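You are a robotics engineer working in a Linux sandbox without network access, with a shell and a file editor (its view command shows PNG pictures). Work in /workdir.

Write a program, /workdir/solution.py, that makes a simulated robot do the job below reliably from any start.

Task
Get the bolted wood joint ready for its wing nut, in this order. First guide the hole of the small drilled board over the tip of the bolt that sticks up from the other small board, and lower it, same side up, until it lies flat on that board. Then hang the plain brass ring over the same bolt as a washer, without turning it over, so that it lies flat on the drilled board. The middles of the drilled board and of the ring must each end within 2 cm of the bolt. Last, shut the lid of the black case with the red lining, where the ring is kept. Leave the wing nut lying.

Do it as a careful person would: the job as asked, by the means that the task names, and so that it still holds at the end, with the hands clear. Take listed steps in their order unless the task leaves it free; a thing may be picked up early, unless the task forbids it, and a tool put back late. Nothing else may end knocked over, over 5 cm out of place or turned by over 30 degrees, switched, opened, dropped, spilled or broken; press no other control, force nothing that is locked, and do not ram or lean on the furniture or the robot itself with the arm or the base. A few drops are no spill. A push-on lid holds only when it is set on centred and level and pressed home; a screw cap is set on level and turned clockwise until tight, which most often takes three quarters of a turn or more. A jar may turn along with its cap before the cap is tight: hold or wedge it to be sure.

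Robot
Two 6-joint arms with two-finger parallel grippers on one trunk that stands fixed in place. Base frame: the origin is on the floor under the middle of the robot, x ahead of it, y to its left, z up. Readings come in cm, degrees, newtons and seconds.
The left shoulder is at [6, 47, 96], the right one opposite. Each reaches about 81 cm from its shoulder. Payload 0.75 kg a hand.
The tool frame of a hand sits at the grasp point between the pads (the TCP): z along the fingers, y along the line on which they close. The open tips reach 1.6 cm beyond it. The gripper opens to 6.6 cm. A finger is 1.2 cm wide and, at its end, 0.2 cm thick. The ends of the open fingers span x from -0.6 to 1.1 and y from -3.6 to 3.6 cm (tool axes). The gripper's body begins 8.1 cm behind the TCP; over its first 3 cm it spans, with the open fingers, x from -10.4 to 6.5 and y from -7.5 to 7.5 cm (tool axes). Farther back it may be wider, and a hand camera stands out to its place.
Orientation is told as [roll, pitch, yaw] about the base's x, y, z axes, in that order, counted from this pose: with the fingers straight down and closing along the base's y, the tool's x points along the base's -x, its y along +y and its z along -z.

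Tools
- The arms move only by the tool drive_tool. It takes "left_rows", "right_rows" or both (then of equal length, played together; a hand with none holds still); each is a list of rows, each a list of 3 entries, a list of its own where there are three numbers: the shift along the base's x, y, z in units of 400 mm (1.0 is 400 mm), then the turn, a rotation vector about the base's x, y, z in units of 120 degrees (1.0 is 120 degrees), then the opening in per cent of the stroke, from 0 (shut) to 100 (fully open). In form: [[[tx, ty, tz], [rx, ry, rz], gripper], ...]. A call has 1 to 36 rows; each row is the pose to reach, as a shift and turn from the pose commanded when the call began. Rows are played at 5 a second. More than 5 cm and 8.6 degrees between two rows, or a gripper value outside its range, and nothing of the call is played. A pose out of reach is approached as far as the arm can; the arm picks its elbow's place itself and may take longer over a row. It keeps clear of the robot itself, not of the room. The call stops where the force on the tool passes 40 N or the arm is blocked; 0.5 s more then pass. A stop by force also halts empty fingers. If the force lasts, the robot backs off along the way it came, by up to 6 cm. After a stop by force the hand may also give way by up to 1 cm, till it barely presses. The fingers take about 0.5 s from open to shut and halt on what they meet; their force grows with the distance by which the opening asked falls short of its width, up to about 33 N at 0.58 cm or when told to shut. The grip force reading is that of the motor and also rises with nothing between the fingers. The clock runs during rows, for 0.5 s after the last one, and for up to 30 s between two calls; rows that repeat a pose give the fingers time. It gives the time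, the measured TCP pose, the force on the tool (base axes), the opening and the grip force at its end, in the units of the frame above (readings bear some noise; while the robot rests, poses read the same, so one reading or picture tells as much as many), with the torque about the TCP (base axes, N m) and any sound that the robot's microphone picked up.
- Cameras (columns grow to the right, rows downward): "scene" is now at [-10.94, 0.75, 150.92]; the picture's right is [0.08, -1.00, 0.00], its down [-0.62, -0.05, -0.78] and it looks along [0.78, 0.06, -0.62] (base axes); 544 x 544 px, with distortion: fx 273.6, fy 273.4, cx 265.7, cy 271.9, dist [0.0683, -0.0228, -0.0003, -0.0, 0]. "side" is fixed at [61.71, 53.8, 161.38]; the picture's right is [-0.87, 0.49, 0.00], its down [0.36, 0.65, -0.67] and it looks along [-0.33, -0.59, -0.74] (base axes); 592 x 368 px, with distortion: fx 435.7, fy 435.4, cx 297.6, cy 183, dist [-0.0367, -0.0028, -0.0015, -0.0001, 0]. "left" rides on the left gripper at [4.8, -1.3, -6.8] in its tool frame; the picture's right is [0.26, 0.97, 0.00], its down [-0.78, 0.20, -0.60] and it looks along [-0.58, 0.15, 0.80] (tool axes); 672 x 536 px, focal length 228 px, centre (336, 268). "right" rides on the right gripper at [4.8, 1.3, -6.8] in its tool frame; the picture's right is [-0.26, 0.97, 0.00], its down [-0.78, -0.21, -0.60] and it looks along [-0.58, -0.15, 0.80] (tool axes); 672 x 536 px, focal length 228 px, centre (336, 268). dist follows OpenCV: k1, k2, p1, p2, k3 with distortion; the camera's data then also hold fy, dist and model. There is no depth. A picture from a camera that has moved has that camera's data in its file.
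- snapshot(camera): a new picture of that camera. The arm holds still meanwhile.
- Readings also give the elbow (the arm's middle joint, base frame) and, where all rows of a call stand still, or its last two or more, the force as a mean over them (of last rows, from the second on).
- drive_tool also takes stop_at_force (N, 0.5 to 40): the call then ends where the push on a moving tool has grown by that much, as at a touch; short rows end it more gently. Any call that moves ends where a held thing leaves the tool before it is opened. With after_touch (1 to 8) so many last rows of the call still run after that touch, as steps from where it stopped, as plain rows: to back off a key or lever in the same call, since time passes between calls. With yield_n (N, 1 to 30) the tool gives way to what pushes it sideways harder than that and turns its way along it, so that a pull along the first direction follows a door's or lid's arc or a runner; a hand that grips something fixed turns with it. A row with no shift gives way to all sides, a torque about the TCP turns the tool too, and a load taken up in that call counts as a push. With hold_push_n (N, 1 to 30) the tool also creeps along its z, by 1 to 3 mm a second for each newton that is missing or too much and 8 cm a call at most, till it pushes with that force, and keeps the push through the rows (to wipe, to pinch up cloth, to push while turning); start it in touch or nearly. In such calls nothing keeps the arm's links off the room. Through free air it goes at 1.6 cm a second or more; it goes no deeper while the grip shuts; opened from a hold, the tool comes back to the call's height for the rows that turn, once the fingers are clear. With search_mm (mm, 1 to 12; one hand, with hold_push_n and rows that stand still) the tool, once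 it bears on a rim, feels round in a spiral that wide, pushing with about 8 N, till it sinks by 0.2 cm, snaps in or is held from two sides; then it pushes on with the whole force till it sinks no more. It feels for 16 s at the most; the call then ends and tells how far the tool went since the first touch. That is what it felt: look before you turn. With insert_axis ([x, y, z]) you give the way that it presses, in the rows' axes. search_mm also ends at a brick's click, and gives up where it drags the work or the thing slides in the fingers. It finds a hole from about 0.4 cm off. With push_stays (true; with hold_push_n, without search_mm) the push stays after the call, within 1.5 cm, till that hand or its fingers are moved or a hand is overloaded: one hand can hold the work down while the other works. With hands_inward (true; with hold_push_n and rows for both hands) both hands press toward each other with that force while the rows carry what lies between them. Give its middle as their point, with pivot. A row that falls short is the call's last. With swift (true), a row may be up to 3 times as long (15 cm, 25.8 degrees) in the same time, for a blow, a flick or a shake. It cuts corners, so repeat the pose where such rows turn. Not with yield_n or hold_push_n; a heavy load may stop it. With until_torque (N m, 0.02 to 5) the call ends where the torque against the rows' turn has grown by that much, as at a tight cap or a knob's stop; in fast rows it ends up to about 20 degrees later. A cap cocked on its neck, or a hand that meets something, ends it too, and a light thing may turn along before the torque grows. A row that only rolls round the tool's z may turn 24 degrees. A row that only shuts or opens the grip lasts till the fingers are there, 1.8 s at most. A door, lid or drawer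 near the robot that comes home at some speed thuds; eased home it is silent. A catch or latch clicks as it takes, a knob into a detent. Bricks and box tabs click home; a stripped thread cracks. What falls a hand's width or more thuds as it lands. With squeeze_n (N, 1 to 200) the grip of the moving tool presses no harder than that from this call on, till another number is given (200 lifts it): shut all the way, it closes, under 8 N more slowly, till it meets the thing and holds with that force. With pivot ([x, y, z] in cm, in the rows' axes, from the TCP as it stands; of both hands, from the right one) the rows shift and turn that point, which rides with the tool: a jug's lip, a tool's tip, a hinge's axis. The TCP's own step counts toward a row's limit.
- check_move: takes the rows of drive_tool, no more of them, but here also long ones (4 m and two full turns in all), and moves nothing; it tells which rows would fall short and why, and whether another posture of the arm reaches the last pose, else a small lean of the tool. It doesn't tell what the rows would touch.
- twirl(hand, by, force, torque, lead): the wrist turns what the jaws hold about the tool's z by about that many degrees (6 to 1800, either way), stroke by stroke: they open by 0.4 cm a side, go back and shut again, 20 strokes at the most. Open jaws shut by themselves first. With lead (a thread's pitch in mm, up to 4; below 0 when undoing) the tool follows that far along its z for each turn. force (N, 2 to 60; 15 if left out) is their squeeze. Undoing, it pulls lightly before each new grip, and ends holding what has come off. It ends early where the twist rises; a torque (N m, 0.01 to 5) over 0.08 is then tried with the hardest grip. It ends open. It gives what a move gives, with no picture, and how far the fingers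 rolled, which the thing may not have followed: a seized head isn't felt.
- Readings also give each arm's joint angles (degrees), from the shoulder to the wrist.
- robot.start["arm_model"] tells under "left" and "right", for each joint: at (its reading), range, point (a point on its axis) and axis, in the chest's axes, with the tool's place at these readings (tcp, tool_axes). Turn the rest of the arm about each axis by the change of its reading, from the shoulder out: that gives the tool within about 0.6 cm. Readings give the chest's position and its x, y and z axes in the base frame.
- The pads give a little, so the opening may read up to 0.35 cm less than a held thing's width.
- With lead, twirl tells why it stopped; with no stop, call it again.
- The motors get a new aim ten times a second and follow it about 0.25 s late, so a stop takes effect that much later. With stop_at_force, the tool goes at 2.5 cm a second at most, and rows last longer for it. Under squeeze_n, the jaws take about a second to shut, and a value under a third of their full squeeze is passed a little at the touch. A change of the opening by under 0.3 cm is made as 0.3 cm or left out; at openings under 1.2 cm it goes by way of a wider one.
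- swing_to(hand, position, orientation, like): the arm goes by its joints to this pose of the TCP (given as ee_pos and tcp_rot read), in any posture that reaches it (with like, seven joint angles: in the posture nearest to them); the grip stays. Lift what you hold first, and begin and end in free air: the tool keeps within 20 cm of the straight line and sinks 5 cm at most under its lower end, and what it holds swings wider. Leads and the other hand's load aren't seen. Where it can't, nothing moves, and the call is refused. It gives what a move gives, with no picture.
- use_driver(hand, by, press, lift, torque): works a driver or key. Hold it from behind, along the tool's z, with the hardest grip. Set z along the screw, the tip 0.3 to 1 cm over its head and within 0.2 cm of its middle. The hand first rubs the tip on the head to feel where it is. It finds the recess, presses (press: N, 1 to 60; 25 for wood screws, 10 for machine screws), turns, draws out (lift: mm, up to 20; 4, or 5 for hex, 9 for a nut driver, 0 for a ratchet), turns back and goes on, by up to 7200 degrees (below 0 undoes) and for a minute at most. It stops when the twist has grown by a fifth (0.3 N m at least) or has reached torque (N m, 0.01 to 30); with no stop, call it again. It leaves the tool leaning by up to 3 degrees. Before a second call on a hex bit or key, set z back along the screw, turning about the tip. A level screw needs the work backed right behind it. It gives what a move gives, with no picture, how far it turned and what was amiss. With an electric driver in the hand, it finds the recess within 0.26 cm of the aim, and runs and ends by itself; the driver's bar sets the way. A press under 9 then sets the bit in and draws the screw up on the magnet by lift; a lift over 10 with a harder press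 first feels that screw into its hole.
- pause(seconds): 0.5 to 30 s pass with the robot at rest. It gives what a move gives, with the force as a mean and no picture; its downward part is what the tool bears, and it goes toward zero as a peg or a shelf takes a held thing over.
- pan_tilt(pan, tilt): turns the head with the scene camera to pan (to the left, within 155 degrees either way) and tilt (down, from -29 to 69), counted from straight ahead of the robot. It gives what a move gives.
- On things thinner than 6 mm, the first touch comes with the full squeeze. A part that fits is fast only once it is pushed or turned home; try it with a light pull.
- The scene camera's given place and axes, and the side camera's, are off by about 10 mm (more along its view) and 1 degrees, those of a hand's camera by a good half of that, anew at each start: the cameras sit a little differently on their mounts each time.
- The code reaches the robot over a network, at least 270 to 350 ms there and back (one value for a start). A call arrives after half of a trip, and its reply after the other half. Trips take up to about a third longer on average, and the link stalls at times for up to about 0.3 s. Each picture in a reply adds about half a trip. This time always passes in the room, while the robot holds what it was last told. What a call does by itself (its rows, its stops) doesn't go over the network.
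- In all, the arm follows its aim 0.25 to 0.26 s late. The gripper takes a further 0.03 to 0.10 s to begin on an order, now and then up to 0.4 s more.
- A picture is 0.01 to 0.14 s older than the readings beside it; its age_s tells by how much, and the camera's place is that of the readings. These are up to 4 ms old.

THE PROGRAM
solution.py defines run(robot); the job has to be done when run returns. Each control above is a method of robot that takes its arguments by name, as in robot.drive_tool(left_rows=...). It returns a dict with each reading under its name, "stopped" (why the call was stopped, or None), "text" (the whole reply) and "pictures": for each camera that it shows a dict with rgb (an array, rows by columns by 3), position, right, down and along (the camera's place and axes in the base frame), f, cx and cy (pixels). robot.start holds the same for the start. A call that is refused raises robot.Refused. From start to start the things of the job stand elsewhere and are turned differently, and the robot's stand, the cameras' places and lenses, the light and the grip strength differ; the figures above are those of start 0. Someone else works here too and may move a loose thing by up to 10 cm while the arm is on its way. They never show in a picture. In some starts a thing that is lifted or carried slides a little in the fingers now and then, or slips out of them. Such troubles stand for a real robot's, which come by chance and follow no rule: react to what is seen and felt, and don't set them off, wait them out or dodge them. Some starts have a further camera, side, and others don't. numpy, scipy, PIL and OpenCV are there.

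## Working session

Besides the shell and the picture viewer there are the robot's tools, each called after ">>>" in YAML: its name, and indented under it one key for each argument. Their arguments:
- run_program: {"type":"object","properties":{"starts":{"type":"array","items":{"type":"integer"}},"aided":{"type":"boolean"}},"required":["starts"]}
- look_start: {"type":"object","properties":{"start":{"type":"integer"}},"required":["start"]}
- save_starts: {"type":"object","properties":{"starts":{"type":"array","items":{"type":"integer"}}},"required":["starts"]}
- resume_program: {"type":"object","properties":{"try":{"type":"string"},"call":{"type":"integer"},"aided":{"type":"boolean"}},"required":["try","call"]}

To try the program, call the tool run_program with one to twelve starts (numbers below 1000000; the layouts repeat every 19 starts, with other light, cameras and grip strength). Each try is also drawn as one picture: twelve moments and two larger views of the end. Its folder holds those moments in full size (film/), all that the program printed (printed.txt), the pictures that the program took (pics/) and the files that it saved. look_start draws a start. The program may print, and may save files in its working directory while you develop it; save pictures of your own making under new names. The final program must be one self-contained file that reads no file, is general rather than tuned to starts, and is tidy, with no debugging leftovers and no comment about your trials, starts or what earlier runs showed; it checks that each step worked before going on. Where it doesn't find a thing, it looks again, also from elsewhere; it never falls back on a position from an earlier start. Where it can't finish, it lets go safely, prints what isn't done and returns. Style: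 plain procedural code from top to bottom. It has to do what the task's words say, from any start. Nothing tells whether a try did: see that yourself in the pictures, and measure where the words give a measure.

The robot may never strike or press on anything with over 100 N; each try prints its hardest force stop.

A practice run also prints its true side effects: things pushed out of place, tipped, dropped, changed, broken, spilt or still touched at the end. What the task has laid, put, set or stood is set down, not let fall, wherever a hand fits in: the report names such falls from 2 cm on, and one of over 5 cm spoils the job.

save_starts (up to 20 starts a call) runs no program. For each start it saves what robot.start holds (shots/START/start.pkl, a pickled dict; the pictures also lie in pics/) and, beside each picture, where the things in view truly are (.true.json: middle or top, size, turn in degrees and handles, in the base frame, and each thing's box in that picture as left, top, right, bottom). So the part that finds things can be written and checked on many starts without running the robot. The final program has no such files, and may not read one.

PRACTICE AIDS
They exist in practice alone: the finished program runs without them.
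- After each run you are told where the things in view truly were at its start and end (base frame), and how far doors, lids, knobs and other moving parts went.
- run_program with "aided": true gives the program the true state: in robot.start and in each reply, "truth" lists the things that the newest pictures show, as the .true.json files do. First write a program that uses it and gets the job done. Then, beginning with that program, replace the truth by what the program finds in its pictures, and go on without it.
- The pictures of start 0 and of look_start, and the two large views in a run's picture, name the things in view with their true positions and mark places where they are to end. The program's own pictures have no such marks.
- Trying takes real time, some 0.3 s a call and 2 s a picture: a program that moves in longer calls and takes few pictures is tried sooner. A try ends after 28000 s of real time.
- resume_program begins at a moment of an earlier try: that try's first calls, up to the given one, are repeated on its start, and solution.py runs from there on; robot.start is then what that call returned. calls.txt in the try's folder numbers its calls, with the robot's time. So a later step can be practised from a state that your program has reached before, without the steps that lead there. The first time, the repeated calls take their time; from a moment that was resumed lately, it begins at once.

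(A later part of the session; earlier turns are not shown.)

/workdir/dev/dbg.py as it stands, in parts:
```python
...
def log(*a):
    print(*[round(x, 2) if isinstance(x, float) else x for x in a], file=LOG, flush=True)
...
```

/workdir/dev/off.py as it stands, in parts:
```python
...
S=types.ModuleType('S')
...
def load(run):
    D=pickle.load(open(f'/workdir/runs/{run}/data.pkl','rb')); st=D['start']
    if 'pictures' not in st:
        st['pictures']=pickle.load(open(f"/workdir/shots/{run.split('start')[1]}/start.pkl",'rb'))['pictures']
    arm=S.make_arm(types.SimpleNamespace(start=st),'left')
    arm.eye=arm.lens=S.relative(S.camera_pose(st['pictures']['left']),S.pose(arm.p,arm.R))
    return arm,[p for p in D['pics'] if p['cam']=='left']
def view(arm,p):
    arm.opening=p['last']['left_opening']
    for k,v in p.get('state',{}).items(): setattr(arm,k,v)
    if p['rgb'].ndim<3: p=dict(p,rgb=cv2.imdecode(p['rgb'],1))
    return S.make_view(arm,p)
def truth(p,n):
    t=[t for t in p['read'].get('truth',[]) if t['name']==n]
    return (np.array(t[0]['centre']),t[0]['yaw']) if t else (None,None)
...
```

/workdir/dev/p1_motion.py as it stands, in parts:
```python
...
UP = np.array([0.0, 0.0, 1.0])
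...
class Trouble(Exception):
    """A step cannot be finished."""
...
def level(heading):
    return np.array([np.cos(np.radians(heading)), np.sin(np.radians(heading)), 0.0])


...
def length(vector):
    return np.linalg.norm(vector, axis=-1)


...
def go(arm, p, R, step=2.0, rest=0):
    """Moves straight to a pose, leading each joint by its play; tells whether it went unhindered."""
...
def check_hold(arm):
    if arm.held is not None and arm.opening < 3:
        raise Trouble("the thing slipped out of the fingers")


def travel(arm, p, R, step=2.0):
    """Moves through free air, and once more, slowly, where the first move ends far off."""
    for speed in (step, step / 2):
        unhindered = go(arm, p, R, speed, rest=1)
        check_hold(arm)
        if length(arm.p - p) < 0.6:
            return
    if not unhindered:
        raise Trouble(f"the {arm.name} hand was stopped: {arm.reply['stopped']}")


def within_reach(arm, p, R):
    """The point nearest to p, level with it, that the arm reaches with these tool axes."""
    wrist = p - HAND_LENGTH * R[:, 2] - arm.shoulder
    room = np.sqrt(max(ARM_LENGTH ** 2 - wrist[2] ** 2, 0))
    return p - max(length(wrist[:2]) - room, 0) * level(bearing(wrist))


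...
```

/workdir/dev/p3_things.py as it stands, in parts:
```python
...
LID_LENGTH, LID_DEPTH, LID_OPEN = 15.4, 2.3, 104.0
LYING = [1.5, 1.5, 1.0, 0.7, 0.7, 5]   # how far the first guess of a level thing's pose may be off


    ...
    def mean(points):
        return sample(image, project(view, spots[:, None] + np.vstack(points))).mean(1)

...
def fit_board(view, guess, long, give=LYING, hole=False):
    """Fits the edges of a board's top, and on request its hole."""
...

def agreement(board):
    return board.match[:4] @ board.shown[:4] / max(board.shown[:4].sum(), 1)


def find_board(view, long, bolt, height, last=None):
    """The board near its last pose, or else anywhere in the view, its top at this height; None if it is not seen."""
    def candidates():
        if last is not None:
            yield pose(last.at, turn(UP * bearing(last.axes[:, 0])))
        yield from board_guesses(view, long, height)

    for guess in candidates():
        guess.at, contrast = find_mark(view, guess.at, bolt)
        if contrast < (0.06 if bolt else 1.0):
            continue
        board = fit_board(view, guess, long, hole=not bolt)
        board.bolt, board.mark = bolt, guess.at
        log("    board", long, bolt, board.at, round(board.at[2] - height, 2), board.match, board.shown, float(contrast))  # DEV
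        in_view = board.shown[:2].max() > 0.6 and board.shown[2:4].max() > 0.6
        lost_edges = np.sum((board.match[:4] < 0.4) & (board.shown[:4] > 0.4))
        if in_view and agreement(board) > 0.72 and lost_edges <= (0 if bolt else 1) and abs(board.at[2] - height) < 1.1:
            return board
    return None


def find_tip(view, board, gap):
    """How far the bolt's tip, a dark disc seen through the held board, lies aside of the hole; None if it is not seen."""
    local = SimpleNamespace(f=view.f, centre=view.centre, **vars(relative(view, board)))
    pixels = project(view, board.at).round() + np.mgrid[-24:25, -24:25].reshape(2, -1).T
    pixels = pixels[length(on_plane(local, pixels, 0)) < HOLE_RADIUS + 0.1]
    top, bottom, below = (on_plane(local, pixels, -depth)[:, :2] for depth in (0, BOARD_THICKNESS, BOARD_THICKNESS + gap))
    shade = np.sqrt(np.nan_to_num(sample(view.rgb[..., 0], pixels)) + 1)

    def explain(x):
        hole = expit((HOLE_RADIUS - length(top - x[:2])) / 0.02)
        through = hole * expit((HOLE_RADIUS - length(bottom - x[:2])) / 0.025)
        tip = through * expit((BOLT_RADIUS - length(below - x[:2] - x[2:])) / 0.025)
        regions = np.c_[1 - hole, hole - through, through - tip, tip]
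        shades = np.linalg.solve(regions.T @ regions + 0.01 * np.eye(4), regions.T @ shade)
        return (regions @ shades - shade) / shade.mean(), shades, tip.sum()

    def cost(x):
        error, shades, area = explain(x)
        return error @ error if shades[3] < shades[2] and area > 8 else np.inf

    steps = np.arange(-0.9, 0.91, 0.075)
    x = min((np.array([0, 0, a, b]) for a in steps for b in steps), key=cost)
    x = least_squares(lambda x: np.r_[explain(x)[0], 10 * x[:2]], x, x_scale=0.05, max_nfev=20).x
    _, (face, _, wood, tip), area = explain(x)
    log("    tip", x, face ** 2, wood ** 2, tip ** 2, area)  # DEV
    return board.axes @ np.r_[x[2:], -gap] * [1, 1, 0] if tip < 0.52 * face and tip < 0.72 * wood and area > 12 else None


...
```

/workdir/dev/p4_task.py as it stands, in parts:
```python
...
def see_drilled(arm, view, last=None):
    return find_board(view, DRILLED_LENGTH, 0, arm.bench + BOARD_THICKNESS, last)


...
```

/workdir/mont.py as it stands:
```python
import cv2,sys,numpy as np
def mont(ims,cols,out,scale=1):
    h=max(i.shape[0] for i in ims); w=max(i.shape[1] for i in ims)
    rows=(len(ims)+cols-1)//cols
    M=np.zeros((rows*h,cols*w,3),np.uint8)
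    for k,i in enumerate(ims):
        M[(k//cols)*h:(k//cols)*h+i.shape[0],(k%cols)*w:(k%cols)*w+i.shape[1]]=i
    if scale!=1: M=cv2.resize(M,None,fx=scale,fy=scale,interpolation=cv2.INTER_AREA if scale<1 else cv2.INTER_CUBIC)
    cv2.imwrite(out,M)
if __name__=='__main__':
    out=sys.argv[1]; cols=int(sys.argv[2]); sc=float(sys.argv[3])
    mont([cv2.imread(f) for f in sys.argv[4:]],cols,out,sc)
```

```bash
cd /workdir; cat > dev/ed.py <<'E'
def sub(f,a,b,n=1):
    s=open(f).read(); assert s.count(a)>=1,(f,a); assert n==0 or s.count(a)==n,(f,a,s.count(a)); open(f,'w').write(s.replace(a,b))
def between(f,a,b,new):
    s=open(f).read(); i=s.index(a); j=s.index(b,i+1); open(f,'w').write(s[:i]+new+s[j:])
P1,P2,P3,P4='dev/p1_motion.py','dev/p2_vision.py','dev/p3_things.py','dev/p4_task.py'
E
python3 - <<'E'
import sys; sys.path.insert(0,'dev')
from ed import *
between(P1,'def travel','def within_reach','''def travel(arm, p, R, step=2.0):
    """Moves through free air, and once more where the first move ends far off."""
    for _ in range(2):
        unhindered = go(arm, p, R, step, rest=1)
        check_hold(arm)
        if not unhindered:
            raise Trouble(f"the {arm.name} hand was stopped: {arm.reply['stopped']}")
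        if length(arm.p - p) < 0.6:
            return


''')
sub(P3,'''LYING = [1.5, 1.5, 1.0, 0.7, 0.7, 5]   # how far the first guess of a level thing's pose may be off
''','''LYING, PROPPED = [1.5, 1.5, 1, 0.7, 0.7, 5], [1.5, 1.5, 2, 6, 10, 5]   # how far a first guess of a pose may be off
''')
sub(P3,'''def agreement(board):''','''def slant(thing):
    """The turn that has tilted a thing out of the level."""
    return np.degrees(np.cross(UP, thing.axes[:, 2]))


def agreement(board):''')
sub(P3,'''        board.bolt, board.mark = bolt, guess.at
''','''        if not bolt:
            tilted = fit_board(view, board, long, PROPPED, hole=True)
            log("    tilted", tilted.at, slant(tilted), tilted.match)  # DEV
            if length(slant(tilted)) > 5 and agreement(tilted) >= agreement(board):
                board = tilted
        board.bolt, board.mark = bolt, guess.at
''')
sub(P3,"if tip < 0.52 * face and tip < 0.72 * wood and area > 12","if tip < 0.68 * min(face, wood) and area > 12")
E
cat > dev/t26.py <<'E'
from off import *
import glob
out=[]
S.log=lambda *a: out.append(a) if a[0]=='    tilted' else None
res={}
for run in sorted(glob.glob('/workdir/runs/01[45]_*')):
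    run=run.split('/')[-1]
    arm,P=load(run); n=0
    for i,p in enumerate(P):
        c,yaw=truth(p,'drilled board')
        if c is None or p['tag'] not in('close_in','search'): continue
        if p['tag']=='close_in' and p['last']['left_ee_pos'][1]<-5: continue
        if abs(c[2]-82.2)<.15:
            if not(i<90 or i>150): continue
            v=view(arm,p); out.clear()
            for h in (0,1.4):
                b=S.find_board(v,14,0,arm.bench+1.9+h)
                print(run,i,h,c,yaw,b and (b.at,S.slant(b),b.match), [(o[1],o[2]) for o in out[:1]])
        elif c[2]<81.1 and p['tag']=='close_in':
            n+=1
            if n>4: continue
            v=view(arm,p); out.clear()
            b=S.see_drilled(arm,v)
            if b is not None: res.setdefault(n,[]).append(np.r_[out[-1][2][:2],out[-1][1][2]-b.at[2],S.length(S.slant(b)),b.at[2]-1.9-arm.bench])
            else: print('none',run,i)
for n,r in res.items(): print(n,len(r),np.mean(r,0),np.std(r,0),np.abs(r).max(0))
E
cd dev; time python3 t26.py
```

```text
none 014_start16 5
015_start36 81 0 [49.9 14.  82.2] -115.0 None []
015_start36 81 1.4 [49.9 14.  82.2] -115.0 None []
015_start36 82 0 [49.9 14.  82.2] -115.0 None []
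015_start36 82 1.4 [49.9 14.  82.2] -115.0 None []
015_start36 83 0 [49.9 14.  82.2] -115.0 None [(array([49.36, 14.4 , 82.91]), array([-11.15,  -5.53,   0.  ]))]
015_start36 83 1.4 [49.9 14.  82.2] -115.0 (array([49.48, 14.31, 83.46]), array([-0.44, -1.  ,  0.  ]), array([0.92, 0.83, 1.  , 0.83, 0.58])) [(array([49.36, 14.4 , 82.91]), array([-11.15,  -5.53,   0.  ]))]
015_start36 84 0 [49.9 14.  82.2] -115.0 (array([49.57, 14.28, 82.59]), array([-6.73, -7.99,  0.  ]), array([1.  , 1.  , 1.  , 0.67, 1.  ])) [(array([49.57, 14.28, 82.59]), array([-6.73, -7.99,  0.  ]))]
015_start36 84 1.4 [49.9 14.  82.2] -115.0 (array([49.57, 14.28, 82.59]), array([-6.71, -8.06,  0.  ]), array([1.  , 1.  , 1.  , 0.67, 1.  ])) [(array([49.57, 14.28, 82.59]), array([-6.73, -7.99,  0.  ]))]
015_start36 85 0 [49.9 14.  82.2] -115.0 None []
015_start36 85 1.4 [49.9 14.  82.2] -115.0 None []
015_start36 86 0 [49.9 14.  82.2] -115.0 None []
015_start36 86 1.4 [49.9 14.  82.2] -115.0 None []
015_start36 87 0 [49.9 14.  82.2] -115.0 None []
015_start36 87 1.4 [49.9 14.  82.2] -115.0 None []
015_start36 88 0 [49.9 14.  82.2] -115.0 None []
015_start36 88 1.4 [49.9 14.  82.2] -115.0 None []
015_start36 89 0 [49.9 14.  82.2] -115.0 None []
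015_start36 89 1.4 [49.9 14.  82.2] -115.0 None []
015_start36 151 0 [49.9 14.  82.2] -115.0 None [(array([50.45, 10.79, 82.84]), array([-0.57,  5.12,  0.  ]))]
015_start36 151 1.4 [49.9 14.  82.2] -115.0 None [(array([50.45, 10.79, 82.84]), array([-0.57,  5.12,  0.  ]))]
015_start36 152 0 [49.9 14.  82.2] -115.0 None []
015_start36 152 1.4 [49.9 14.  82.2] -115.0 None []
015_start36 153 0 [49.9 14.  82.2] -115.0 None [(array([49.44, 14.34, 82.52]), array([ -5.67, -10.03,   0.  ]))]
015_start36 153 1.4 [49.9 14.  82.2] -115.0 (array([49.63, 14.25, 83.06]), array([-0.55, -1.14,  0.  ]), array([0.92, 0.83, 1.  , 0.5 , 0.42])) [(array([49.44, 14.34, 82.52]), array([ -5.67, -10.03,   0.  ]))]
015_start36 154 0 [49.9 14.  82.2] -115.0 (array([49.62, 14.3 , 82.52]), array([-8.74, -8.29,  0.  ]), array([1.  , 1.  , 1.  , 0.33, 0.92])) [(array([49.62, 14.3 , 82.52]), array([-8.74, -8.29,  0.  ]))]
015_start36 154 1.4 [49.9 14.  82.2] -115.0 (array([49.62, 14.3 , 82.52]), array([-8.73, -8.3 ,  0.  ]), array([1.  , 1.  , 1.  , 0.33, 0.92])) [(array([49.62, 14.3 , 82.52]), array([-8.74, -8.29,  0.  ]))]
015_start36 155 0 [49.9 14.  82.2] -115.0 None []
015_start36 155 1.4 [49.9 14.  82.2] -115.0 None []
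015_start36 156 0 [49.9 14.  82.2] -115.0 None []
015_start36 156 1.4 [49.9 14.  82.2] -115.0 None []
1 24 [-0.55 -0.5  -0.    0.29 -0.23] [0.84 0.55 0.01 0.12 0.19] [2.56 1.54 0.02 0.55 0.63]
2 23 [ 0.12  0.02  0.01  0.49 -0.23] [1.09 0.72 0.03 0.39 0.17] [4.49 2.19 0.16 1.92 0.62]
3 24 [ 0.25 -0.15 -0.    0.51 -0.21] [0.52 0.59 0.   0.32 0.16] [1.15 1.49 0.01 1.3  0.56]
4 24 [ 0.55 -0.04 -0.    0.74 -0.2 ] [0.83 0.79 0.   0.35 0.15] [3.21 1.84 0.   1.45 0.55]
real	0m22.965s
user	0m22.851s
sys	0m0.254s
```

```bash
cd /workdir; ls; ls dev; wc -l dev/p*.py; cat dev/p1_motion.py
```

```text
build.sh
dev
mont.py
pics
runs
shots
solution.py
start0
summ.py
v
zoom.py
an1.py
an2.py
an3.py
ba.py
dbg.py
ed.py
exp1.py
exp2.py
exp3.py
exp4.py
exp5.py
exp6.py
exp7.py
exp8.py
fing.py
lg.sh
lib0.py
off.py
old_p4_012.txt
old_p4_014.txt
p1_motion.py
p2_vision.py
p3_things.py
p4_task.py
show.py
t1.py
t10.py
t11.py
t12.py
t13.py
t14.py
t2.py
t20.pkl
t20.py
t21.py
t22.py
t23.py
t24.py
t25.py
t26.py
t3.py
t4.py
t5.py
t6.py
t7.py
t8.py
t9.py
tr.sh
vis0.py
  180 dev/p1_motion.py
  221 dev/p2_vision.py
  199 dev/p3_things.py
  468 dev/p4_task.py
 1068 total
from types import SimpleNamespace

import cv2
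import numpy as np
from scipy.ndimage import gaussian_filter1d
from scipy.optimize import least_squares
from scipy.spatial.transform import Rotation
from scipy.special import expit

UP = np.array([0.0, 0.0, 1.0])
FINGERS_DOWN = np.diag([-1.0, 1.0, -1.0])
JOINTS = [0, 1, 3, 4, 5, 6]
ARM_LENGTH, HAND_LENGTH, STROKE = 58.3, 20.0, 6.6   # shoulder to wrist with the elbow still bent, wrist to grasp point, opening
PLAY = np.array([0.11, 1.2, 0.27, 0.06, 0.06, 0.06])   # degrees by which friction holds each joint back


class Trouble(Exception):
    """A step cannot be finished."""


# ---------------------------------------------------------------- geometry

def turn(vector):
    return Rotation.from_rotvec(vector, degrees=True).as_matrix()


def turn_between(start, end):
    return Rotation.from_matrix(end @ start.T).as_rotvec(degrees=True)


def level(heading):
    return np.array([np.cos(np.radians(heading)), np.sin(np.radians(heading)), 0.0])


def bearing(vector):
    return np.degrees(np.arctan2(vector[1], vector[0]))


def length(vector):
    return np.linalg.norm(vector, axis=-1)


def attitude(heading, lean, spin=0.0):
    """Tool axes with the fingers leaning toward heading; a spin of 180 puts the camera on top."""
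    return turn(UP * heading) @ turn([0, -lean, 0]) @ FINGERS_DOWN @ turn(UP * spin)


# ---------------------------------------------------------------- arms

def make_arm(robot, name):
    model = robot.start["arm_model"][name]
    chest, axes = np.array(robot.start["chest position"]), np.array(robot.start["chest axes"])
    arm = SimpleNamespace(
        robot=robot, name=name, grip=100, slack=np.zeros(6), skew=np.eye(3), bench=80.0, held=None, heard="",
        zero=np.array(model["at"])[JOINTS], limits=np.array(model["range"])[JOINTS],
        points=np.array(model["point"])[JOINTS] @ axes + chest, axes=np.array(model["axis"])[JOINTS] @ axes,
        tcp=np.array(model["tcp"]) @ axes + chest,
        tool=Rotation.from_matrix((np.array(model["tool_axes"]) @ axes).T).as_matrix())
    arm.shoulder = arm.points[1]
    take_readings(arm, robot.start)
    return arm


def forward(arm, q):
    """Tool position, tool axes and Jacobian at the joint angles q."""
    R, shift, axes, points = np.eye(3), np.zeros(3), [], []
    for axis, point, step in zip(arm.axes, arm.points, turn(arm.axes * (q - arm.zero)[:, None])):
        axes.append(R @ axis)
        points.append(R @ point + shift)
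        shift = shift + R @ (point - step @ point)
        R = R @ step
    p = R @ arm.tcp + shift
    return p, R @ arm.tool, np.vstack([np.radians(np.cross(axes, p - np.array(points))).T, np.transpose(axes)])


def inverse(arm, p, R, q):
    """Joint angles near q for a tool pose, or None where it is out of reach."""
    for _ in range(40):
        at, axes, jacobian = forward(arm, q)
        error = np.r_[p - at, turn_between(axes, R)]
        if length(error) < 0.002:
            return q if np.all((q > arm.limits[:, 0]) & (q < arm.limits[:, 1])) else None
        step = np.linalg.solve(jacobian.T @ jacobian + 1e-5 * np.eye(6), jacobian.T @ error)
        q = q + step * min(1.0, 15 / np.abs(step).max())
    return None


def take_readings(arm, reply):
    arm.reply = reply
    arm.p = np.array(reply[arm.name + "_ee_pos"], float)
    read = Rotation.from_euler("xyz", reply[arm.name + "_tcp_rot"], degrees=True).as_matrix() @ FINGERS_DOWN
    q = np.array(reply[arm.name + "_joint angles"], float)[JOINTS]
    finer = inverse(arm, arm.p, read, q)
    arm.q = q if finer is None or np.abs(finer - q).max() > 1 else finer
    arm.R = arm.skew @ read
    arm.opening = reply[arm.name + "_opening"]
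    arm.heard += str(reply.get("heard") or "")


def play(arm, commands):
    """Drives through a list of joint commands; tells whether all of them were played."""
    here = arm.q + arm.slack
    for first in range(0, len(commands), 36):
        p0, R0, _ = forward(arm, here)
        rows = []
        for here in commands[first:first + 36]:
            p, R, _ = forward(arm, here)
            rows.append([((p - p0) / 40).tolist(), (turn_between(R0, R) / 120).tolist(), float(arm.grip)])
        take_readings(arm, arm.robot.drive_tool(**{arm.name + "_rows": rows}))
        if arm.reply["stopped"]:
            arm.slack = np.zeros(6)
            return False
    return True


def line(arm, p, R, step):
    """Joint angles along the straight way to a pose."""
    p0, R0, _ = forward(arm, arm.q)
    swing = turn_between(R0, arm.skew.T @ R)
    count = int(np.ceil(max(length(p - p0) / step, length(swing) / (2.2 * step), 1)))
    path = [arm.q]
    for share in np.arange(1, count + 1) / count:
        path.append(inverse(arm, p0 + share * (p - p0), turn(share * swing) @ R0, path[-1]))
        if path[-1] is None:
            raise Trouble(f"the {arm.name} arm does not reach {np.round(p, 1).tolist()}")
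    return path


def go(arm, p, R, step=2.0, rest=0):
    """Moves straight to a pose, leading each joint by its play; tells whether it went unhindered."""
    path = line(arm, np.array(p, float), R, step)
    slack, commands = arm.slack, []
    for before, q in zip(path, path[1:]):
        slack = np.clip(slack + 12 * (q - before), -PLAY, PLAY)
        commands.append(q + slack)
    done = play(arm, commands + commands[-1:] * rest)
    MOVES.append((arm.name, path[0], path[-1], arm.slack, slack, arm.q, len(commands), rest, done, sys._getframe(2).f_code.co_name, arm.reply["t"]))  # DEV
    if done:
        arm.slack = slack
    return done


def grip(arm, opening):
    arm.grip = opening
    play(arm, [arm.q + arm.slack] * 4)


def check_hold(arm):
    if arm.held is not None and arm.opening < 3:
        raise Trouble("the thing slipped out of the fingers")


def travel(arm, p, R, step=2.0):
    """Moves through free air, and once more where the first move ends far off."""
    for _ in range(2):
        unhindered = go(arm, p, R, step, rest=1)
        check_hold(arm)
        if not unhindered:
            raise Trouble(f"the {arm.name} hand was stopped: {arm.reply['stopped']}")
        if length(arm.p - p) < 0.6:
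            return


def within_reach(arm, p, R):
    """The point nearest to p, level with it, that the arm reaches with these tool axes."""
    wrist = p - HAND_LENGTH * R[:, 2] - arm.shoulder
    room = np.sqrt(max(ARM_LENGTH ** 2 - wrist[2] ** 2, 0))
    return p - max(length(wrist[:2]) - room, 0) * level(bearing(wrist))


def rise(arm, height, step=1.5):
    if arm.p[2] < height - 0.5:
        travel(arm, within_reach(arm, np.r_[arm.p[:2], height], arm.R), arm.R, step)


def push(arm, shift, rows=4):
    """Shifts the commanded pose, however far the tool lags behind it; tells whether it went unhindered."""
    steps = [[(shift * k / rows / 40).tolist(), [0, 0, 0], float(arm.grip)] for k in range(1, rows + 1)]
    take_readings(arm, arm.robot.drive_tool(**{arm.name + "_rows": steps}))
    return not arm.reply["stopped"]
```

```bash
cd /workdir; cat dev/p2_vision.py; cat dev/p3_things.py
```

```text
# ---------------------------------------------------------------- pictures

def pose(at, axes):
    return SimpleNamespace(at=np.array(at, float), axes=np.array(axes, float))


def relative(thing, frame):
    return pose((thing.at - frame.at) @ frame.axes, frame.axes.T @ thing.axes)


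def attached(thing, frame):
    return pose(frame.at + frame.axes @ thing.at, frame.axes @ thing.axes)


def camera_pose(picture):
    axes = np.transpose([picture["right"], picture["down"], picture["along"]])
    return pose(picture["position"], Rotation.from_matrix(axes).as_matrix())


def snapshot(arm):
    return arm.robot.snapshot(camera=arm.name)["pictures"][arm.name]


def look(arm):
    return make_view(arm, snapshot(arm))


def hide(view, points):
    """Marks what lies behind the hull of these points as not in view."""
    hull = cv2.convexHull(project(view, points).round().astype(np.int32))
    cv2.fillConvexPoly(view.open, hull, np.nan)
    cv2.polylines(view.open, [hull], True, np.nan, 5)


def make_view(arm, picture):
    """A hand camera's picture with its corrected pose, the hand's pose and the colour maps."""
    given = camera_pose(picture)
    tool = given.axes @ arm.eye.axes.T
    hand = pose(given.at - tool @ arm.eye.at, arm.skew @ tool)
    view = attached(arm.lens, hand)
    view.picture, view.hand = picture, hand
    view.f, view.centre = picture["f"], np.array([picture["cx"], picture["cy"]]) - 0.5
    view.rgb = np.asarray(picture["rgb"], np.float32)
    red, green, blue = np.moveaxis(cv2.GaussianBlur(view.rgb, (0, 0), 1.0) + 3, -1, 0)
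    view.wood = (red > 55) & (green > 0.48 * red) & (green < 0.88 * red) & (blue < 0.76 * green) & (blue > 0.3 * green)
    view.lining = (red > 25) & (green < 0.5 * red) & (green > 0.2 * red) & (blue > 0.75 * green)
    gold = np.log(green / red) + 0.5 * np.log(green / blue)
    view.gold = np.clip(gold - (np.median(gold[view.wood]) if view.wood.any() else -0.1), -0.1, 0.4) * (red > 40)
    view.golden = green > 1.35 * blue
    view.yellow = np.maximum(green - blue, 0) + 5
    view.crimson = np.maximum(view.rgb @ np.float32([1, -2, 1]), 0) + 8
    view.pale = np.maximum(view.rgb @ np.float32([-0.42, 1, 0.2]), 0) + 4
    view.steel = blue / (red + 15)
    view.open = np.ones(red.shape, np.float32)
    for side in (-1, 1):
        hide(view, hand.at + finger_corners(side, arm.opening, 7.0) @ hand.axes.T)
    return view


def project(view, points):
    seen = (points - view.at) @ view.axes
    return view.f * seen[..., :2] / np.maximum(seen[..., 2:], 0.1) + view.centre


def on_plane(view, pixels, height):
    flat = (np.asarray(pixels, float) - view.centre) / view.f
    rays = flat @ view.axes[:, :2].T + view.axes[:, 2]
    return view.at + rays * (height - view.at[2]) / np.minimum(rays[..., 2:], -1e-3)


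def sample(image, pixels):
    """Picture values at pixels; not a number outside the picture."""
    grid = pixels.astype(np.float32).reshape(len(pixels), -1, 2)
    values = cv2.remap(np.asarray(image, np.float32), grid, None, cv2.INTER_LINEAR, borderValue=(np.nan,) * 3)
    return values.reshape(pixels.shape[:-1] + image.shape[2:])


def from_above(view, image, middle, heading, size, cell):
    """The picture as a square map of the level plane through middle, its columns running along heading."""
    steps = np.arange(-size / 2, size / 2 + cell / 2, cell)
    places = middle + steps[None, :, None] * level(heading) + steps[:, None, None] * level(heading + 90)
    return sample(image, project(view, places)), places


# ---------------------------------------------------------------- outlines

def straight(start, end, outward, count):
    """An edge as rows of a point, half a step along the edge and the outward direction."""
    start, half = np.array(start, float), (np.array(end, float) - start) / (2 * count)
    return np.array([[start + (2 * i + 1) * half, half, outward] for i in range(count)])


def circle(radius, height, count):
    out = np.array([level(angle) for angle in np.arange(count) * 360 / count])
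    return np.stack([radius * out + height * UP, np.cross(UP, out) * radius * 2 / count, out], 1)


def rectangle(long, wide):
    """The two long edges and the two ends."""
    a, b = long / 2, wide / 2
    return ([straight([0.4 - a, s * b, 0], [a - 0.4, s * b, 0], [0, s, 0], 12) for s in (-1, 1)]
            + [straight([s * a, 0.4 - b, 0], [s * a, b - 0.4, 0], [s, 0, 0], 6) for s in (-1, 1)])


def finger_corners(side, opening, back):
    """Tool coordinates of a fingertip's upper and lower corner and of its two outline edges farther back."""
    upper, lower = np.array([0.76, side * opening / 2, 1.6]), np.array([-0.26, side * opening / 2, 1.6])
    return np.array([upper + back * np.array([0.206, side * 0.435, -1]), upper, lower,
                     lower + back * np.array([-0.335, side * 0.087, -1])])


def find_edges(view, image, inside, outline, reach):
    """Where the image falls off across an outline: pixels, normals, and which of them are found and in view."""
    pixels = project(view, outline[:, 0])
    along = project(view, outline[:, 0] + outline[:, 1]) - pixels
    across = along[:, ::-1] * [-1, 1] / np.maximum(length(along), 1e-6)[:, None]
    across *= np.sign(np.sum((project(view, outline[:, 0] + 0.1 * outline[:, 2]) - pixels) * across, 1))[:, None]
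    offsets = np.arange(-reach - 3.5, reach + 3.6, 0.5)
    lines = pixels[:, None] + offsets[:, None] * across[:, None]
    profile = sample(image, lines[:, :, None] + np.linspace(-1, 1, 7)[:, None] * along[:, None, None]).mean(2)
    fall = np.nan_to_num(-6 * gaussian_filter1d(profile, 1.8, order=1, truncate=3))
    allowed = sample(inside, lines - 2.5 * across[:, None]) > 0.5
    best = (fall * allowed * np.exp(-0.5 * (offsets / reach) ** 2))[:, 7:-7].argmax(1) + 7
    rows = np.arange(len(pixels))
    before, peak, after = (fall[rows, best + k] for k in (-1, 0, 1))
    shift = offsets[best] + 0.25 * np.clip((before - after) / np.minimum(before - 2 * peak + after, -1e-6), -2, 2)
    found = allowed[rows, best] & (peak > 0.07 * np.nan_to_num(profile[rows, best - 4]))
    shown = np.isfinite(profile[:, len(offsets) // 2 - 5:len(offsets) // 2 + 6]).all(1)
    return pixels + shift[:, None] * across, across, found & shown, shown


def fit(view, guess, parts, give, reaches=(8, 5, 3, 2)):
    """Moves a pose, within give (cm and degrees, in its own axes), till each part's outline lies on edges of its image."""
    def placed(x):
        return attached(pose(x[:3], turn(x[3:])), guess)

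    def misfit(x, points, pixels, across):
        thing = placed(x)
        return np.r_[np.sum((project(view, thing.at + points @ thing.axes.T) - pixels) * across, 1), 0.5 * x / give]

    x = np.zeros(6)
    for reach in reaches:
        thing, columns = placed(x), []
        for number, (image, inside, outline) in enumerate(parts):
            world = outline @ thing.axes.T + [thing.at, 0 * UP, 0 * UP]
            columns.append((outline[:, 0], *find_edges(view, image, inside, world, reach), [number] * len(outline)))
        points, pixels, across, found, shown, part = (np.concatenate(column) for column in zip(*columns))
        for _ in range(4):
            error = misfit(x, points, pixels, across)
            slope = np.transpose([misfit(x + step, points, pixels, across) - error for step in 1e-4 * np.eye(6)]) / 1e-4
            weight = np.r_[found / (1 + (error[:-6] / (0.25 * reach)) ** 2), np.ones(6)]
            x = x - np.linalg.solve(slope.T * weight @ slope, slope.T @ (weight * error))
    thing = placed(x)
    agrees = found & (np.abs(misfit(x, points, pixels, across)[:-6]) < 1.3)
    thing.shown = np.bincount(part, shown) / np.bincount(part)
    thing.match = np.bincount(part, agrees) / np.maximum(np.bincount(part, shown), 1)
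    thing.dbg = pixels, agrees, found  # DEV
    return thing


def find_lens(arm, views):
    """Measures how the camera really sits on the hand from the outlines of the open fingers."""
    view = views[-1]
    red = np.max([cv2.GaussianBlur(each.rgb[..., 0], (0, 0), 0.6) for each in views], 0)
    dark = 280 - red
    edges = []
    for side in (-1, 1):
        a, b, c, d = finger_corners(side, arm.opening, 3.0)
        edges += [straight(a, b, [1, 0, 0.5], 9), straight(b, c, [0, -side, 0], 4), straight(c, d, [0, -side, 0], 9)]
    outline = np.vstack(edges)
    steps = np.arange(-2.4, 2.41, 0.15)
    shifts = np.stack(np.meshgrid(steps, steps, steps[::2]), -1).reshape(-1, 1, 3)
    within, beyond = (sample(dark, project(view, view.hand.at + (shifts + points) @ view.hand.axes.T))
                      for points in (outline[:, 0] - 0.17 * outline[:, 2], outline[:, 0] + 0.17 * outline[:, 2]))
    best = shifts[np.nan_to_num(np.clip(within - beyond, -40, 40)).sum(1).argmax(), 0]
    hand = fit(view, pose(view.hand.at + view.hand.axes @ best, view.hand.axes), [(dark, red < 95, outline)],
               [1, 1, 1, 0.3, 0.3, 0.3])
    arm.lens = relative(view, hand)
    return hand


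def track_grain(first, second, height):
    """Pixels of the same spots of wood grain in two views."""
    middle = np.r_[on_plane(first, first.centre - [0, 90], height)[:2], height]
    cell, maps, masks = (first.at[2] - height) / first.f, [], []
    for view in (first, second):
        grey = np.log(view.rgb.sum(2) + 10)
        grain = np.dstack([grey - cv2.GaussianBlur(grey, (0, 0), 4), view.wood, view.open])
        flat, places = from_above(view, grain, middle, 0, 400 * cell, cell)
        maps.append(np.clip(128 + 900 * np.nan_to_num(flat[..., 0]), 0, 255).astype(np.uint8))
        masks.append(cv2.erode(np.uint8(flat[..., 1] * flat[..., 2] > 0.5), np.ones((17, 17))))
    spots = cv2.goodFeaturesToTrack(maps[0], 400, 0.01, 8, mask=masks[0] & masks[1], blockSize=9)
    if spots is None:
        return np.zeros((2, 0, 2))
    moved = cv2.calcOpticalFlowPyrLK(maps[0], maps[1], spots, None, winSize=(19, 19), maxLevel=2)[0]
    back = cv2.calcOpticalFlowPyrLK(maps[1], maps[0], moved, None, winSize=(19, 19), maxLevel=2)[0]
    sure = length(back - spots)[:, 0] < 0.4
    return np.array([project(view, places[0, 0] + cell * np.c_[each[sure, 0], np.zeros(sure.sum())])
                     for view, each in ((first, spots), (second, moved))])


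def find_skew(arm, views):
    """Measures how the hand is really turned, and the bench's height, from how the grain shifts between views."""
    pairs = [(a, b, *track_grain(a, b, arm.bench)) for a, b in zip(views, views[1:] + views[:1])]

    def misfit(x):
        errors = [0.2 * x[:4], x[4:] * np.tile([8, 8, 8, 3, 3, 3], len(pairs))]
        for (a, b, here, there), wobble in zip(pairs, x[4:].reshape(-1, 6)):
            a = SimpleNamespace(at=a.at, axes=turn(x[:3]) @ a.axes, f=a.f, centre=a.centre)
            b = SimpleNamespace(at=b.at + wobble[:3], axes=turn(x[:3] + wobble[3:]) @ b.axes, f=b.f, centre=b.centre)
            errors.append((project(b, on_plane(a, here, arm.bench + x[3])) - there).ravel())
        return np.concatenate(errors)

    x = np.zeros(4 + 6 * len(pairs))
    for scale in (6.0, 2.0, 0.7, 0.3):
        x = least_squares(misfit, x, loss="cauchy", f_scale=scale, max_nfev=25).x
    arm.skew, arm.bench = turn(x[:3]) @ arm.skew, arm.bench + x[3]
    arm.R = turn(x[:3]) @ arm.R
    return np.sum(np.abs(misfit(x)[len(x):]) < 0.5) // 2, len(misfit(x)) // 2


# ---------------------------------------------------------------- the things of the job

DRILLED_LENGTH, BOLTED_LENGTH, BOARD_WIDTH, BOARD_THICKNESS = 14.0, 16.0, 5.0, 1.9
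HOLE_RADIUS, BOLT_RADIUS, BOLT_HEIGHT = 0.5, 0.4, 4.3
RING_RADIUS, RING_BORE, RING_THICKNESS = 2.53, 1.75, 0.8
CASE_LENGTH, CASE_WIDTH, CASE_HEIGHT = 19.8, 14.8, 5.0   # measured over the lining
LID_LENGTH, LID_DEPTH, LID_OPEN = 15.4, 2.3, 104.0
LYING, PROPPED = [1.5, 1.5, 1, 0.7, 0.7, 5], [1.5, 1.5, 2, 6, 10, 5]   # how far a first guess of a pose may be off


def board_guesses(view, long, height):
    """The poses at which a pale wooden rectangle stands out best on the level plane at this height."""
    cell = 0.25
    a, b = round(long / 2 / cell), round(BOARD_WIDTH / 2 / cell)
    middle = np.r_[on_plane(view, view.centre - [0, 90], height)[:2], height]
    size = np.clip(2.6 * (view.at[2] - height), 2.5 * long, 64)
    maps = np.dstack([np.log(cv2.GaussianBlur(view.pale, (0, 0), 0.8)), view.wood]) * view.open[..., None]
    found = []
    for heading in range(0, 180, 4):
        flat, places = from_above(view, maps, middle, heading, size, cell)
        score = -1.5 * cv2.blur(np.nan_to_num(1 - flat[..., 1]), (2 * a - 3, 2 * b - 3))
        for axis, reach, box, weight in ((0, b, (2 * a, 1), 0.3), (1, a, (1, 2 * b), 0.2)):
            for side in (-1, 1):
                within, beyond = np.roll(flat, side, axis), np.roll(flat, -2 * side, axis)
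                step = np.nan_to_num(np.clip((within[..., 0] - beyond[..., 0]) / 0.25, -1, 1) * within[..., 1])
                score += weight * np.roll(cv2.blur(step, box), -side * reach, axis)
        peaks = (score == cv2.dilate(score, np.ones((9, 9)))) & (score > 0.3)
        found += [(value, heading, place) for value, place in zip(score[peaks], places[peaks])]
    guesses = []
    for _, heading, place in sorted(found, key=lambda each: -each[0]):
        if all(length(place - other.at) > 1.2 for other in guesses):
            guesses.append(pose(place, turn(UP * heading)))
    return guesses[:5]


def find_mark(view, near, bolt):
    """The spot near a place where a grey bolt of this height, or else a dark hole, stands out most, and by how much."""
    spots = near + np.mgrid[-2.5:2.55:0.1, -2.5:2.55:0.1, 0:1].reshape(3, -1).T
    image = (np.minimum(view.steel, 0.8) if bolt else -np.log(view.rgb[..., 0] + 10)) * view.open

    def mean(points):
        return sample(image, project(view, spots[:, None] + np.vstack(points))).mean(1)

    if bolt:
        toward = level(bearing(view.at - near))
        aside, shank = np.cross(UP, toward), np.linspace(0, bolt, 7)[:, None] * UP
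        flanks = [mean([shank + side * aside, 0.7 * toward, shank[-1] - 0.7 * toward]) for side in (-0.7, 0.7)]
        contrast = mean([shank - 0.2 * aside, shank + 0.2 * aside, 0.25 * toward, shank[-1] - 0.25 * toward]) - np.max(flanks, 0)
    else:
        contrast = mean(circle(0.25, 0, 8)[:, 0]) - mean(circle(0.8, 0, 8)[:, 0])
    contrast = np.nan_to_num(contrast)
    return spots[contrast.argmax()], contrast.max()


def fit_board(view, guess, long, give=LYING, hole=False):
    """Fits the edges of a board's top, and on request its hole."""
    parts = [(view.pale * view.open, view.wood, edge) for edge in rectangle(long, BOARD_WIDTH)]
    if hole:
        dark = (300 - view.rgb[..., 0]) * view.open
        parts.append((dark, dark > 0, circle(HOLE_RADIUS, 0, 12)))
    near = length(guess.at - view.at) < 13
    return fit(view, guess, parts, give, (14, 8, 5, 3, 2) if near else (7, 5, 3, 2))


def slant(thing):
    """The turn that has tilted a thing out of the level."""
    return np.degrees(np.cross(UP, thing.axes[:, 2]))


def agreement(board):
    return board.match[:4] @ board.shown[:4] / max(board.shown[:4].sum(), 1)


def find_board(view, long, bolt, height, last=None):
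    """The board near its last pose, or else anywhere in the view, its top at this height; None if it is not seen."""
    def candidates():
        if last is not None:
            yield pose(last.at, turn(UP * bearing(last.axes[:, 0])))
        yield from board_guesses(view, long, height)

    for guess in candidates():
        guess.at, contrast = find_mark(view, guess.at, bolt)
        if contrast < (0.06 if bolt else 1.0):
            continue
        board = fit_board(view, guess, long, hole=not bolt)
        if not bolt:
            tilted = fit_board(view, board, long, PROPPED, hole=True)
            log("    tilted", tilted.at, slant(tilted), tilted.match)  # DEV
            if length(slant(tilted)) > 5 and agreement(tilted) >= agreement(board):
                board = tilted
        board.bolt, board.mark = bolt, guess.at
        log("    board", long, bolt, board.at, round(board.at[2] - height, 2), board.match, board.shown, float(contrast))  # DEV
        in_view = board.shown[:2].max() > 0.6 and board.shown[2:4].max() > 0.6
        lost_edges = np.sum((board.match[:4] < 0.4) & (board.shown[:4] > 0.4))
        if in_view and agreement(board) > 0.72 and lost_edges <= (0 if bolt else 1) and abs(board.at[2] - height) < 1.1:
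            return board
    return None


def find_tip(view, board, gap):
    """How far the bolt's tip, a dark disc seen through the held board, lies aside of the hole; None if it is not seen."""
    local = SimpleNamespace(f=view.f, centre=view.centre, **vars(relative(view, board)))
    pixels = project(view, board.at).round() + np.mgrid[-24:25, -24:25].reshape(2, -1).T
    pixels = pixels[length(on_plane(local, pixels, 0)) < HOLE_RADIUS + 0.1]
    top, bottom, below = (on_plane(local, pixels, -depth)[:, :2] for depth in (0, BOARD_THICKNESS, BOARD_THICKNESS + gap))
    shade = np.sqrt(np.nan_to_num(sample(view.rgb[..., 0], pixels)) + 1)

    def explain(x):
        hole = expit((HOLE_RADIUS - length(top - x[:2])) / 0.02)
        through = hole * expit((HOLE_RADIUS - length(bottom - x[:2])) / 0.025)
        tip = through * expit((BOLT_RADIUS - length(below - x[:2] - x[2:])) / 0.025)
        regions = np.c_[1 - hole, hole - through, through - tip, tip]
        shades = np.linalg.solve(regions.T @ regions + 0.01 * np.eye(4), regions.T @ shade)
        return (regions @ shades - shade) / shade.mean(), shades, tip.sum()

    def cost(x):
        error, shades, area = explain(x)
        return error @ error if shades[3] < shades[2] and area > 8 else np.inf

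    steps = np.arange(-0.9, 0.91, 0.075)
    x = min((np.array([0, 0, a, b]) for a in steps for b in steps), key=cost)
    x = least_squares(lambda x: np.r_[explain(x)[0], 10 * x[:2]], x, x_scale=0.05, max_nfev=20).x
    _, (face, _, wood, tip), area = explain(x)
    log("    tip", x, face ** 2, wood ** 2, tip ** 2, area)  # DEV
    return board.axes @ np.r_[x[2:], -gap] * [1, 1, 0] if tip < 0.68 * min(face, wood) and area > 12 else None


def ring_guess(view, height):
    """The pose at which a golden ring stands out best on the level plane at this height."""
    cell = 0.15
    middle = np.r_[on_plane(view, view.centre - [0, 90], height)[:2], height]
    flat, places = from_above(view, view.gold * view.open, middle, 0, np.clip(2.6 * (view.at[2] - height), 24, 64), cell)
    flat = np.clip(np.nan_to_num(flat), 0, 0.2)
    radius = length(np.mgrid[-25:26, -25:26].T * cell)
    bands = [(radius > low) & (radius < high) for low, high in ((RING_BORE + 0.1, RING_RADIUS - 0.1), (0.9, 1.5), (2.9, 3.5))]
    score = cv2.filter2D(flat, -1, sum(weight * band / band.sum() for weight, band in zip((1, -0.6, -0.6), bands)))
    return pose(places.reshape(-1, 3)[score.argmax()], np.eye(3))


def fit_ring(view, guess, give=(1.5, 1.5, 1, 0.7, 0.7, 0.01)):
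    """Fits the ring's outer edge, by its yellow against the lining and by its gold against wood."""
    around = np.nan_to_num(sample(view.lining, project(view, guess.at + circle(RING_RADIUS + 0.7, 0, 24)[:, 0])))
    image = view.yellow if around.mean() > 0.3 else np.clip(view.gold, -0.03, 0.15) + 0.2
    return fit(view, guess, [(image * view.open, view.golden, circle(RING_RADIUS, 0, 42))], give)


def find_ring(view, heights, last=None):
    """The ring near its last pose, or else anywhere at one of these heights; None if it is not seen."""
    guesses = ([] if last is None else [last]) + [ring_guess(view, height) for height in heights]
    rings = [fit_ring(view, guess) for guess in guesses]
    log("    ring", [(r.at, round(float(r.match[0]), 2), round(float(r.shown[0]), 2)) for r in rings])  # DEV
    ring = max(rings, key=lambda each: each.match[0] * (each.shown[0] > 0.6))
    return ring if ring.match[0] > 0.55 and ring.shown[0] > 0.6 else None


def lining_seen(view, height):
    """The middle of the dark red in view, laid on the level plane at this height; None if there is little of it."""
    places = on_plane(view, np.argwhere(cv2.erode(np.uint8(view.lining), np.ones((3, 3))))[:, ::-1], height)
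    places = places[length(places - view.at) < 60]
    return np.median(places, 0) if len(places) > 800 else None


def case_guesses(view, height):
    """Poses of the case's rim that share a corner with a patch of lining."""
    mask = cv2.morphologyEx(cv2.medianBlur(np.uint8(view.lining), 3), cv2.MORPH_CLOSE, np.ones((3, 3)))
    guesses = []
    for contour in sorted(cv2.findContours(mask, cv2.RETR_EXTERNAL, cv2.CHAIN_APPROX_SIMPLE)[0], key=cv2.contourArea)[-2:]:
        patch = on_plane(view, cv2.convexHull(contour)[:, 0], height)
        sides = np.roll(patch, 1, 0) - patch
        for side in sides[np.argsort(-length(sides))[:3]]:
            for axes in (turn(UP * bearing(side)), turn(UP * (bearing(side) + 90))):
                low, high = (patch @ axes).min(0), (patch @ axes).max(0)
                spare = [CASE_LENGTH, CASE_WIDTH, 0] - (high - low)
                for corner in ([1, 1, 0], [1, -1, 0], [-1, 1, 0], [-1, -1, 0]):
                    at = axes @ ((low + high + spare * corner) / 2)
                    known = any(length(at - each.at) < 0.8 and abs(each.axes[:, 0] @ axes[:, 0]) > 0.995 for each in guesses)
                    if -2.5 < spare.min() and spare.max() < 8 and not known:
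                        guesses.append(pose(at, axes))
    return guesses


def find_case(view, height, last=None):
    """The rim of the open case near its last pose, or else anywhere in the view; None if it is not seen."""
    crimson = view.crimson * view.open
    outline = np.vstack(rectangle(CASE_LENGTH, CASE_WIDTH))
    for guess in ([] if last is None else [last]) + case_guesses(view, height):
        case = fit(view, guess, [(crimson, crimson > 25, outline)], [1.5, 1.5, 1.5, 3, 3, 5], (10, 6, 3, 2))
        log("    case", case.at, np.array(case.match), np.array(case.shown))  # DEV
        if case.match[0] > 0.9 and case.shown[0] > 0.6:
            return case
    return None


def stands_open(view, case):
    """Whether the lining shows within the case's rim."""
    spots = np.mgrid[-9:9.1:0.5, -6.5:6.6:0.5, 0:1].reshape(3, -1).T
    return np.nan_to_num(sample(view.lining, project(view, case.at + spots @ case.axes.T))).mean() > 0.15
```

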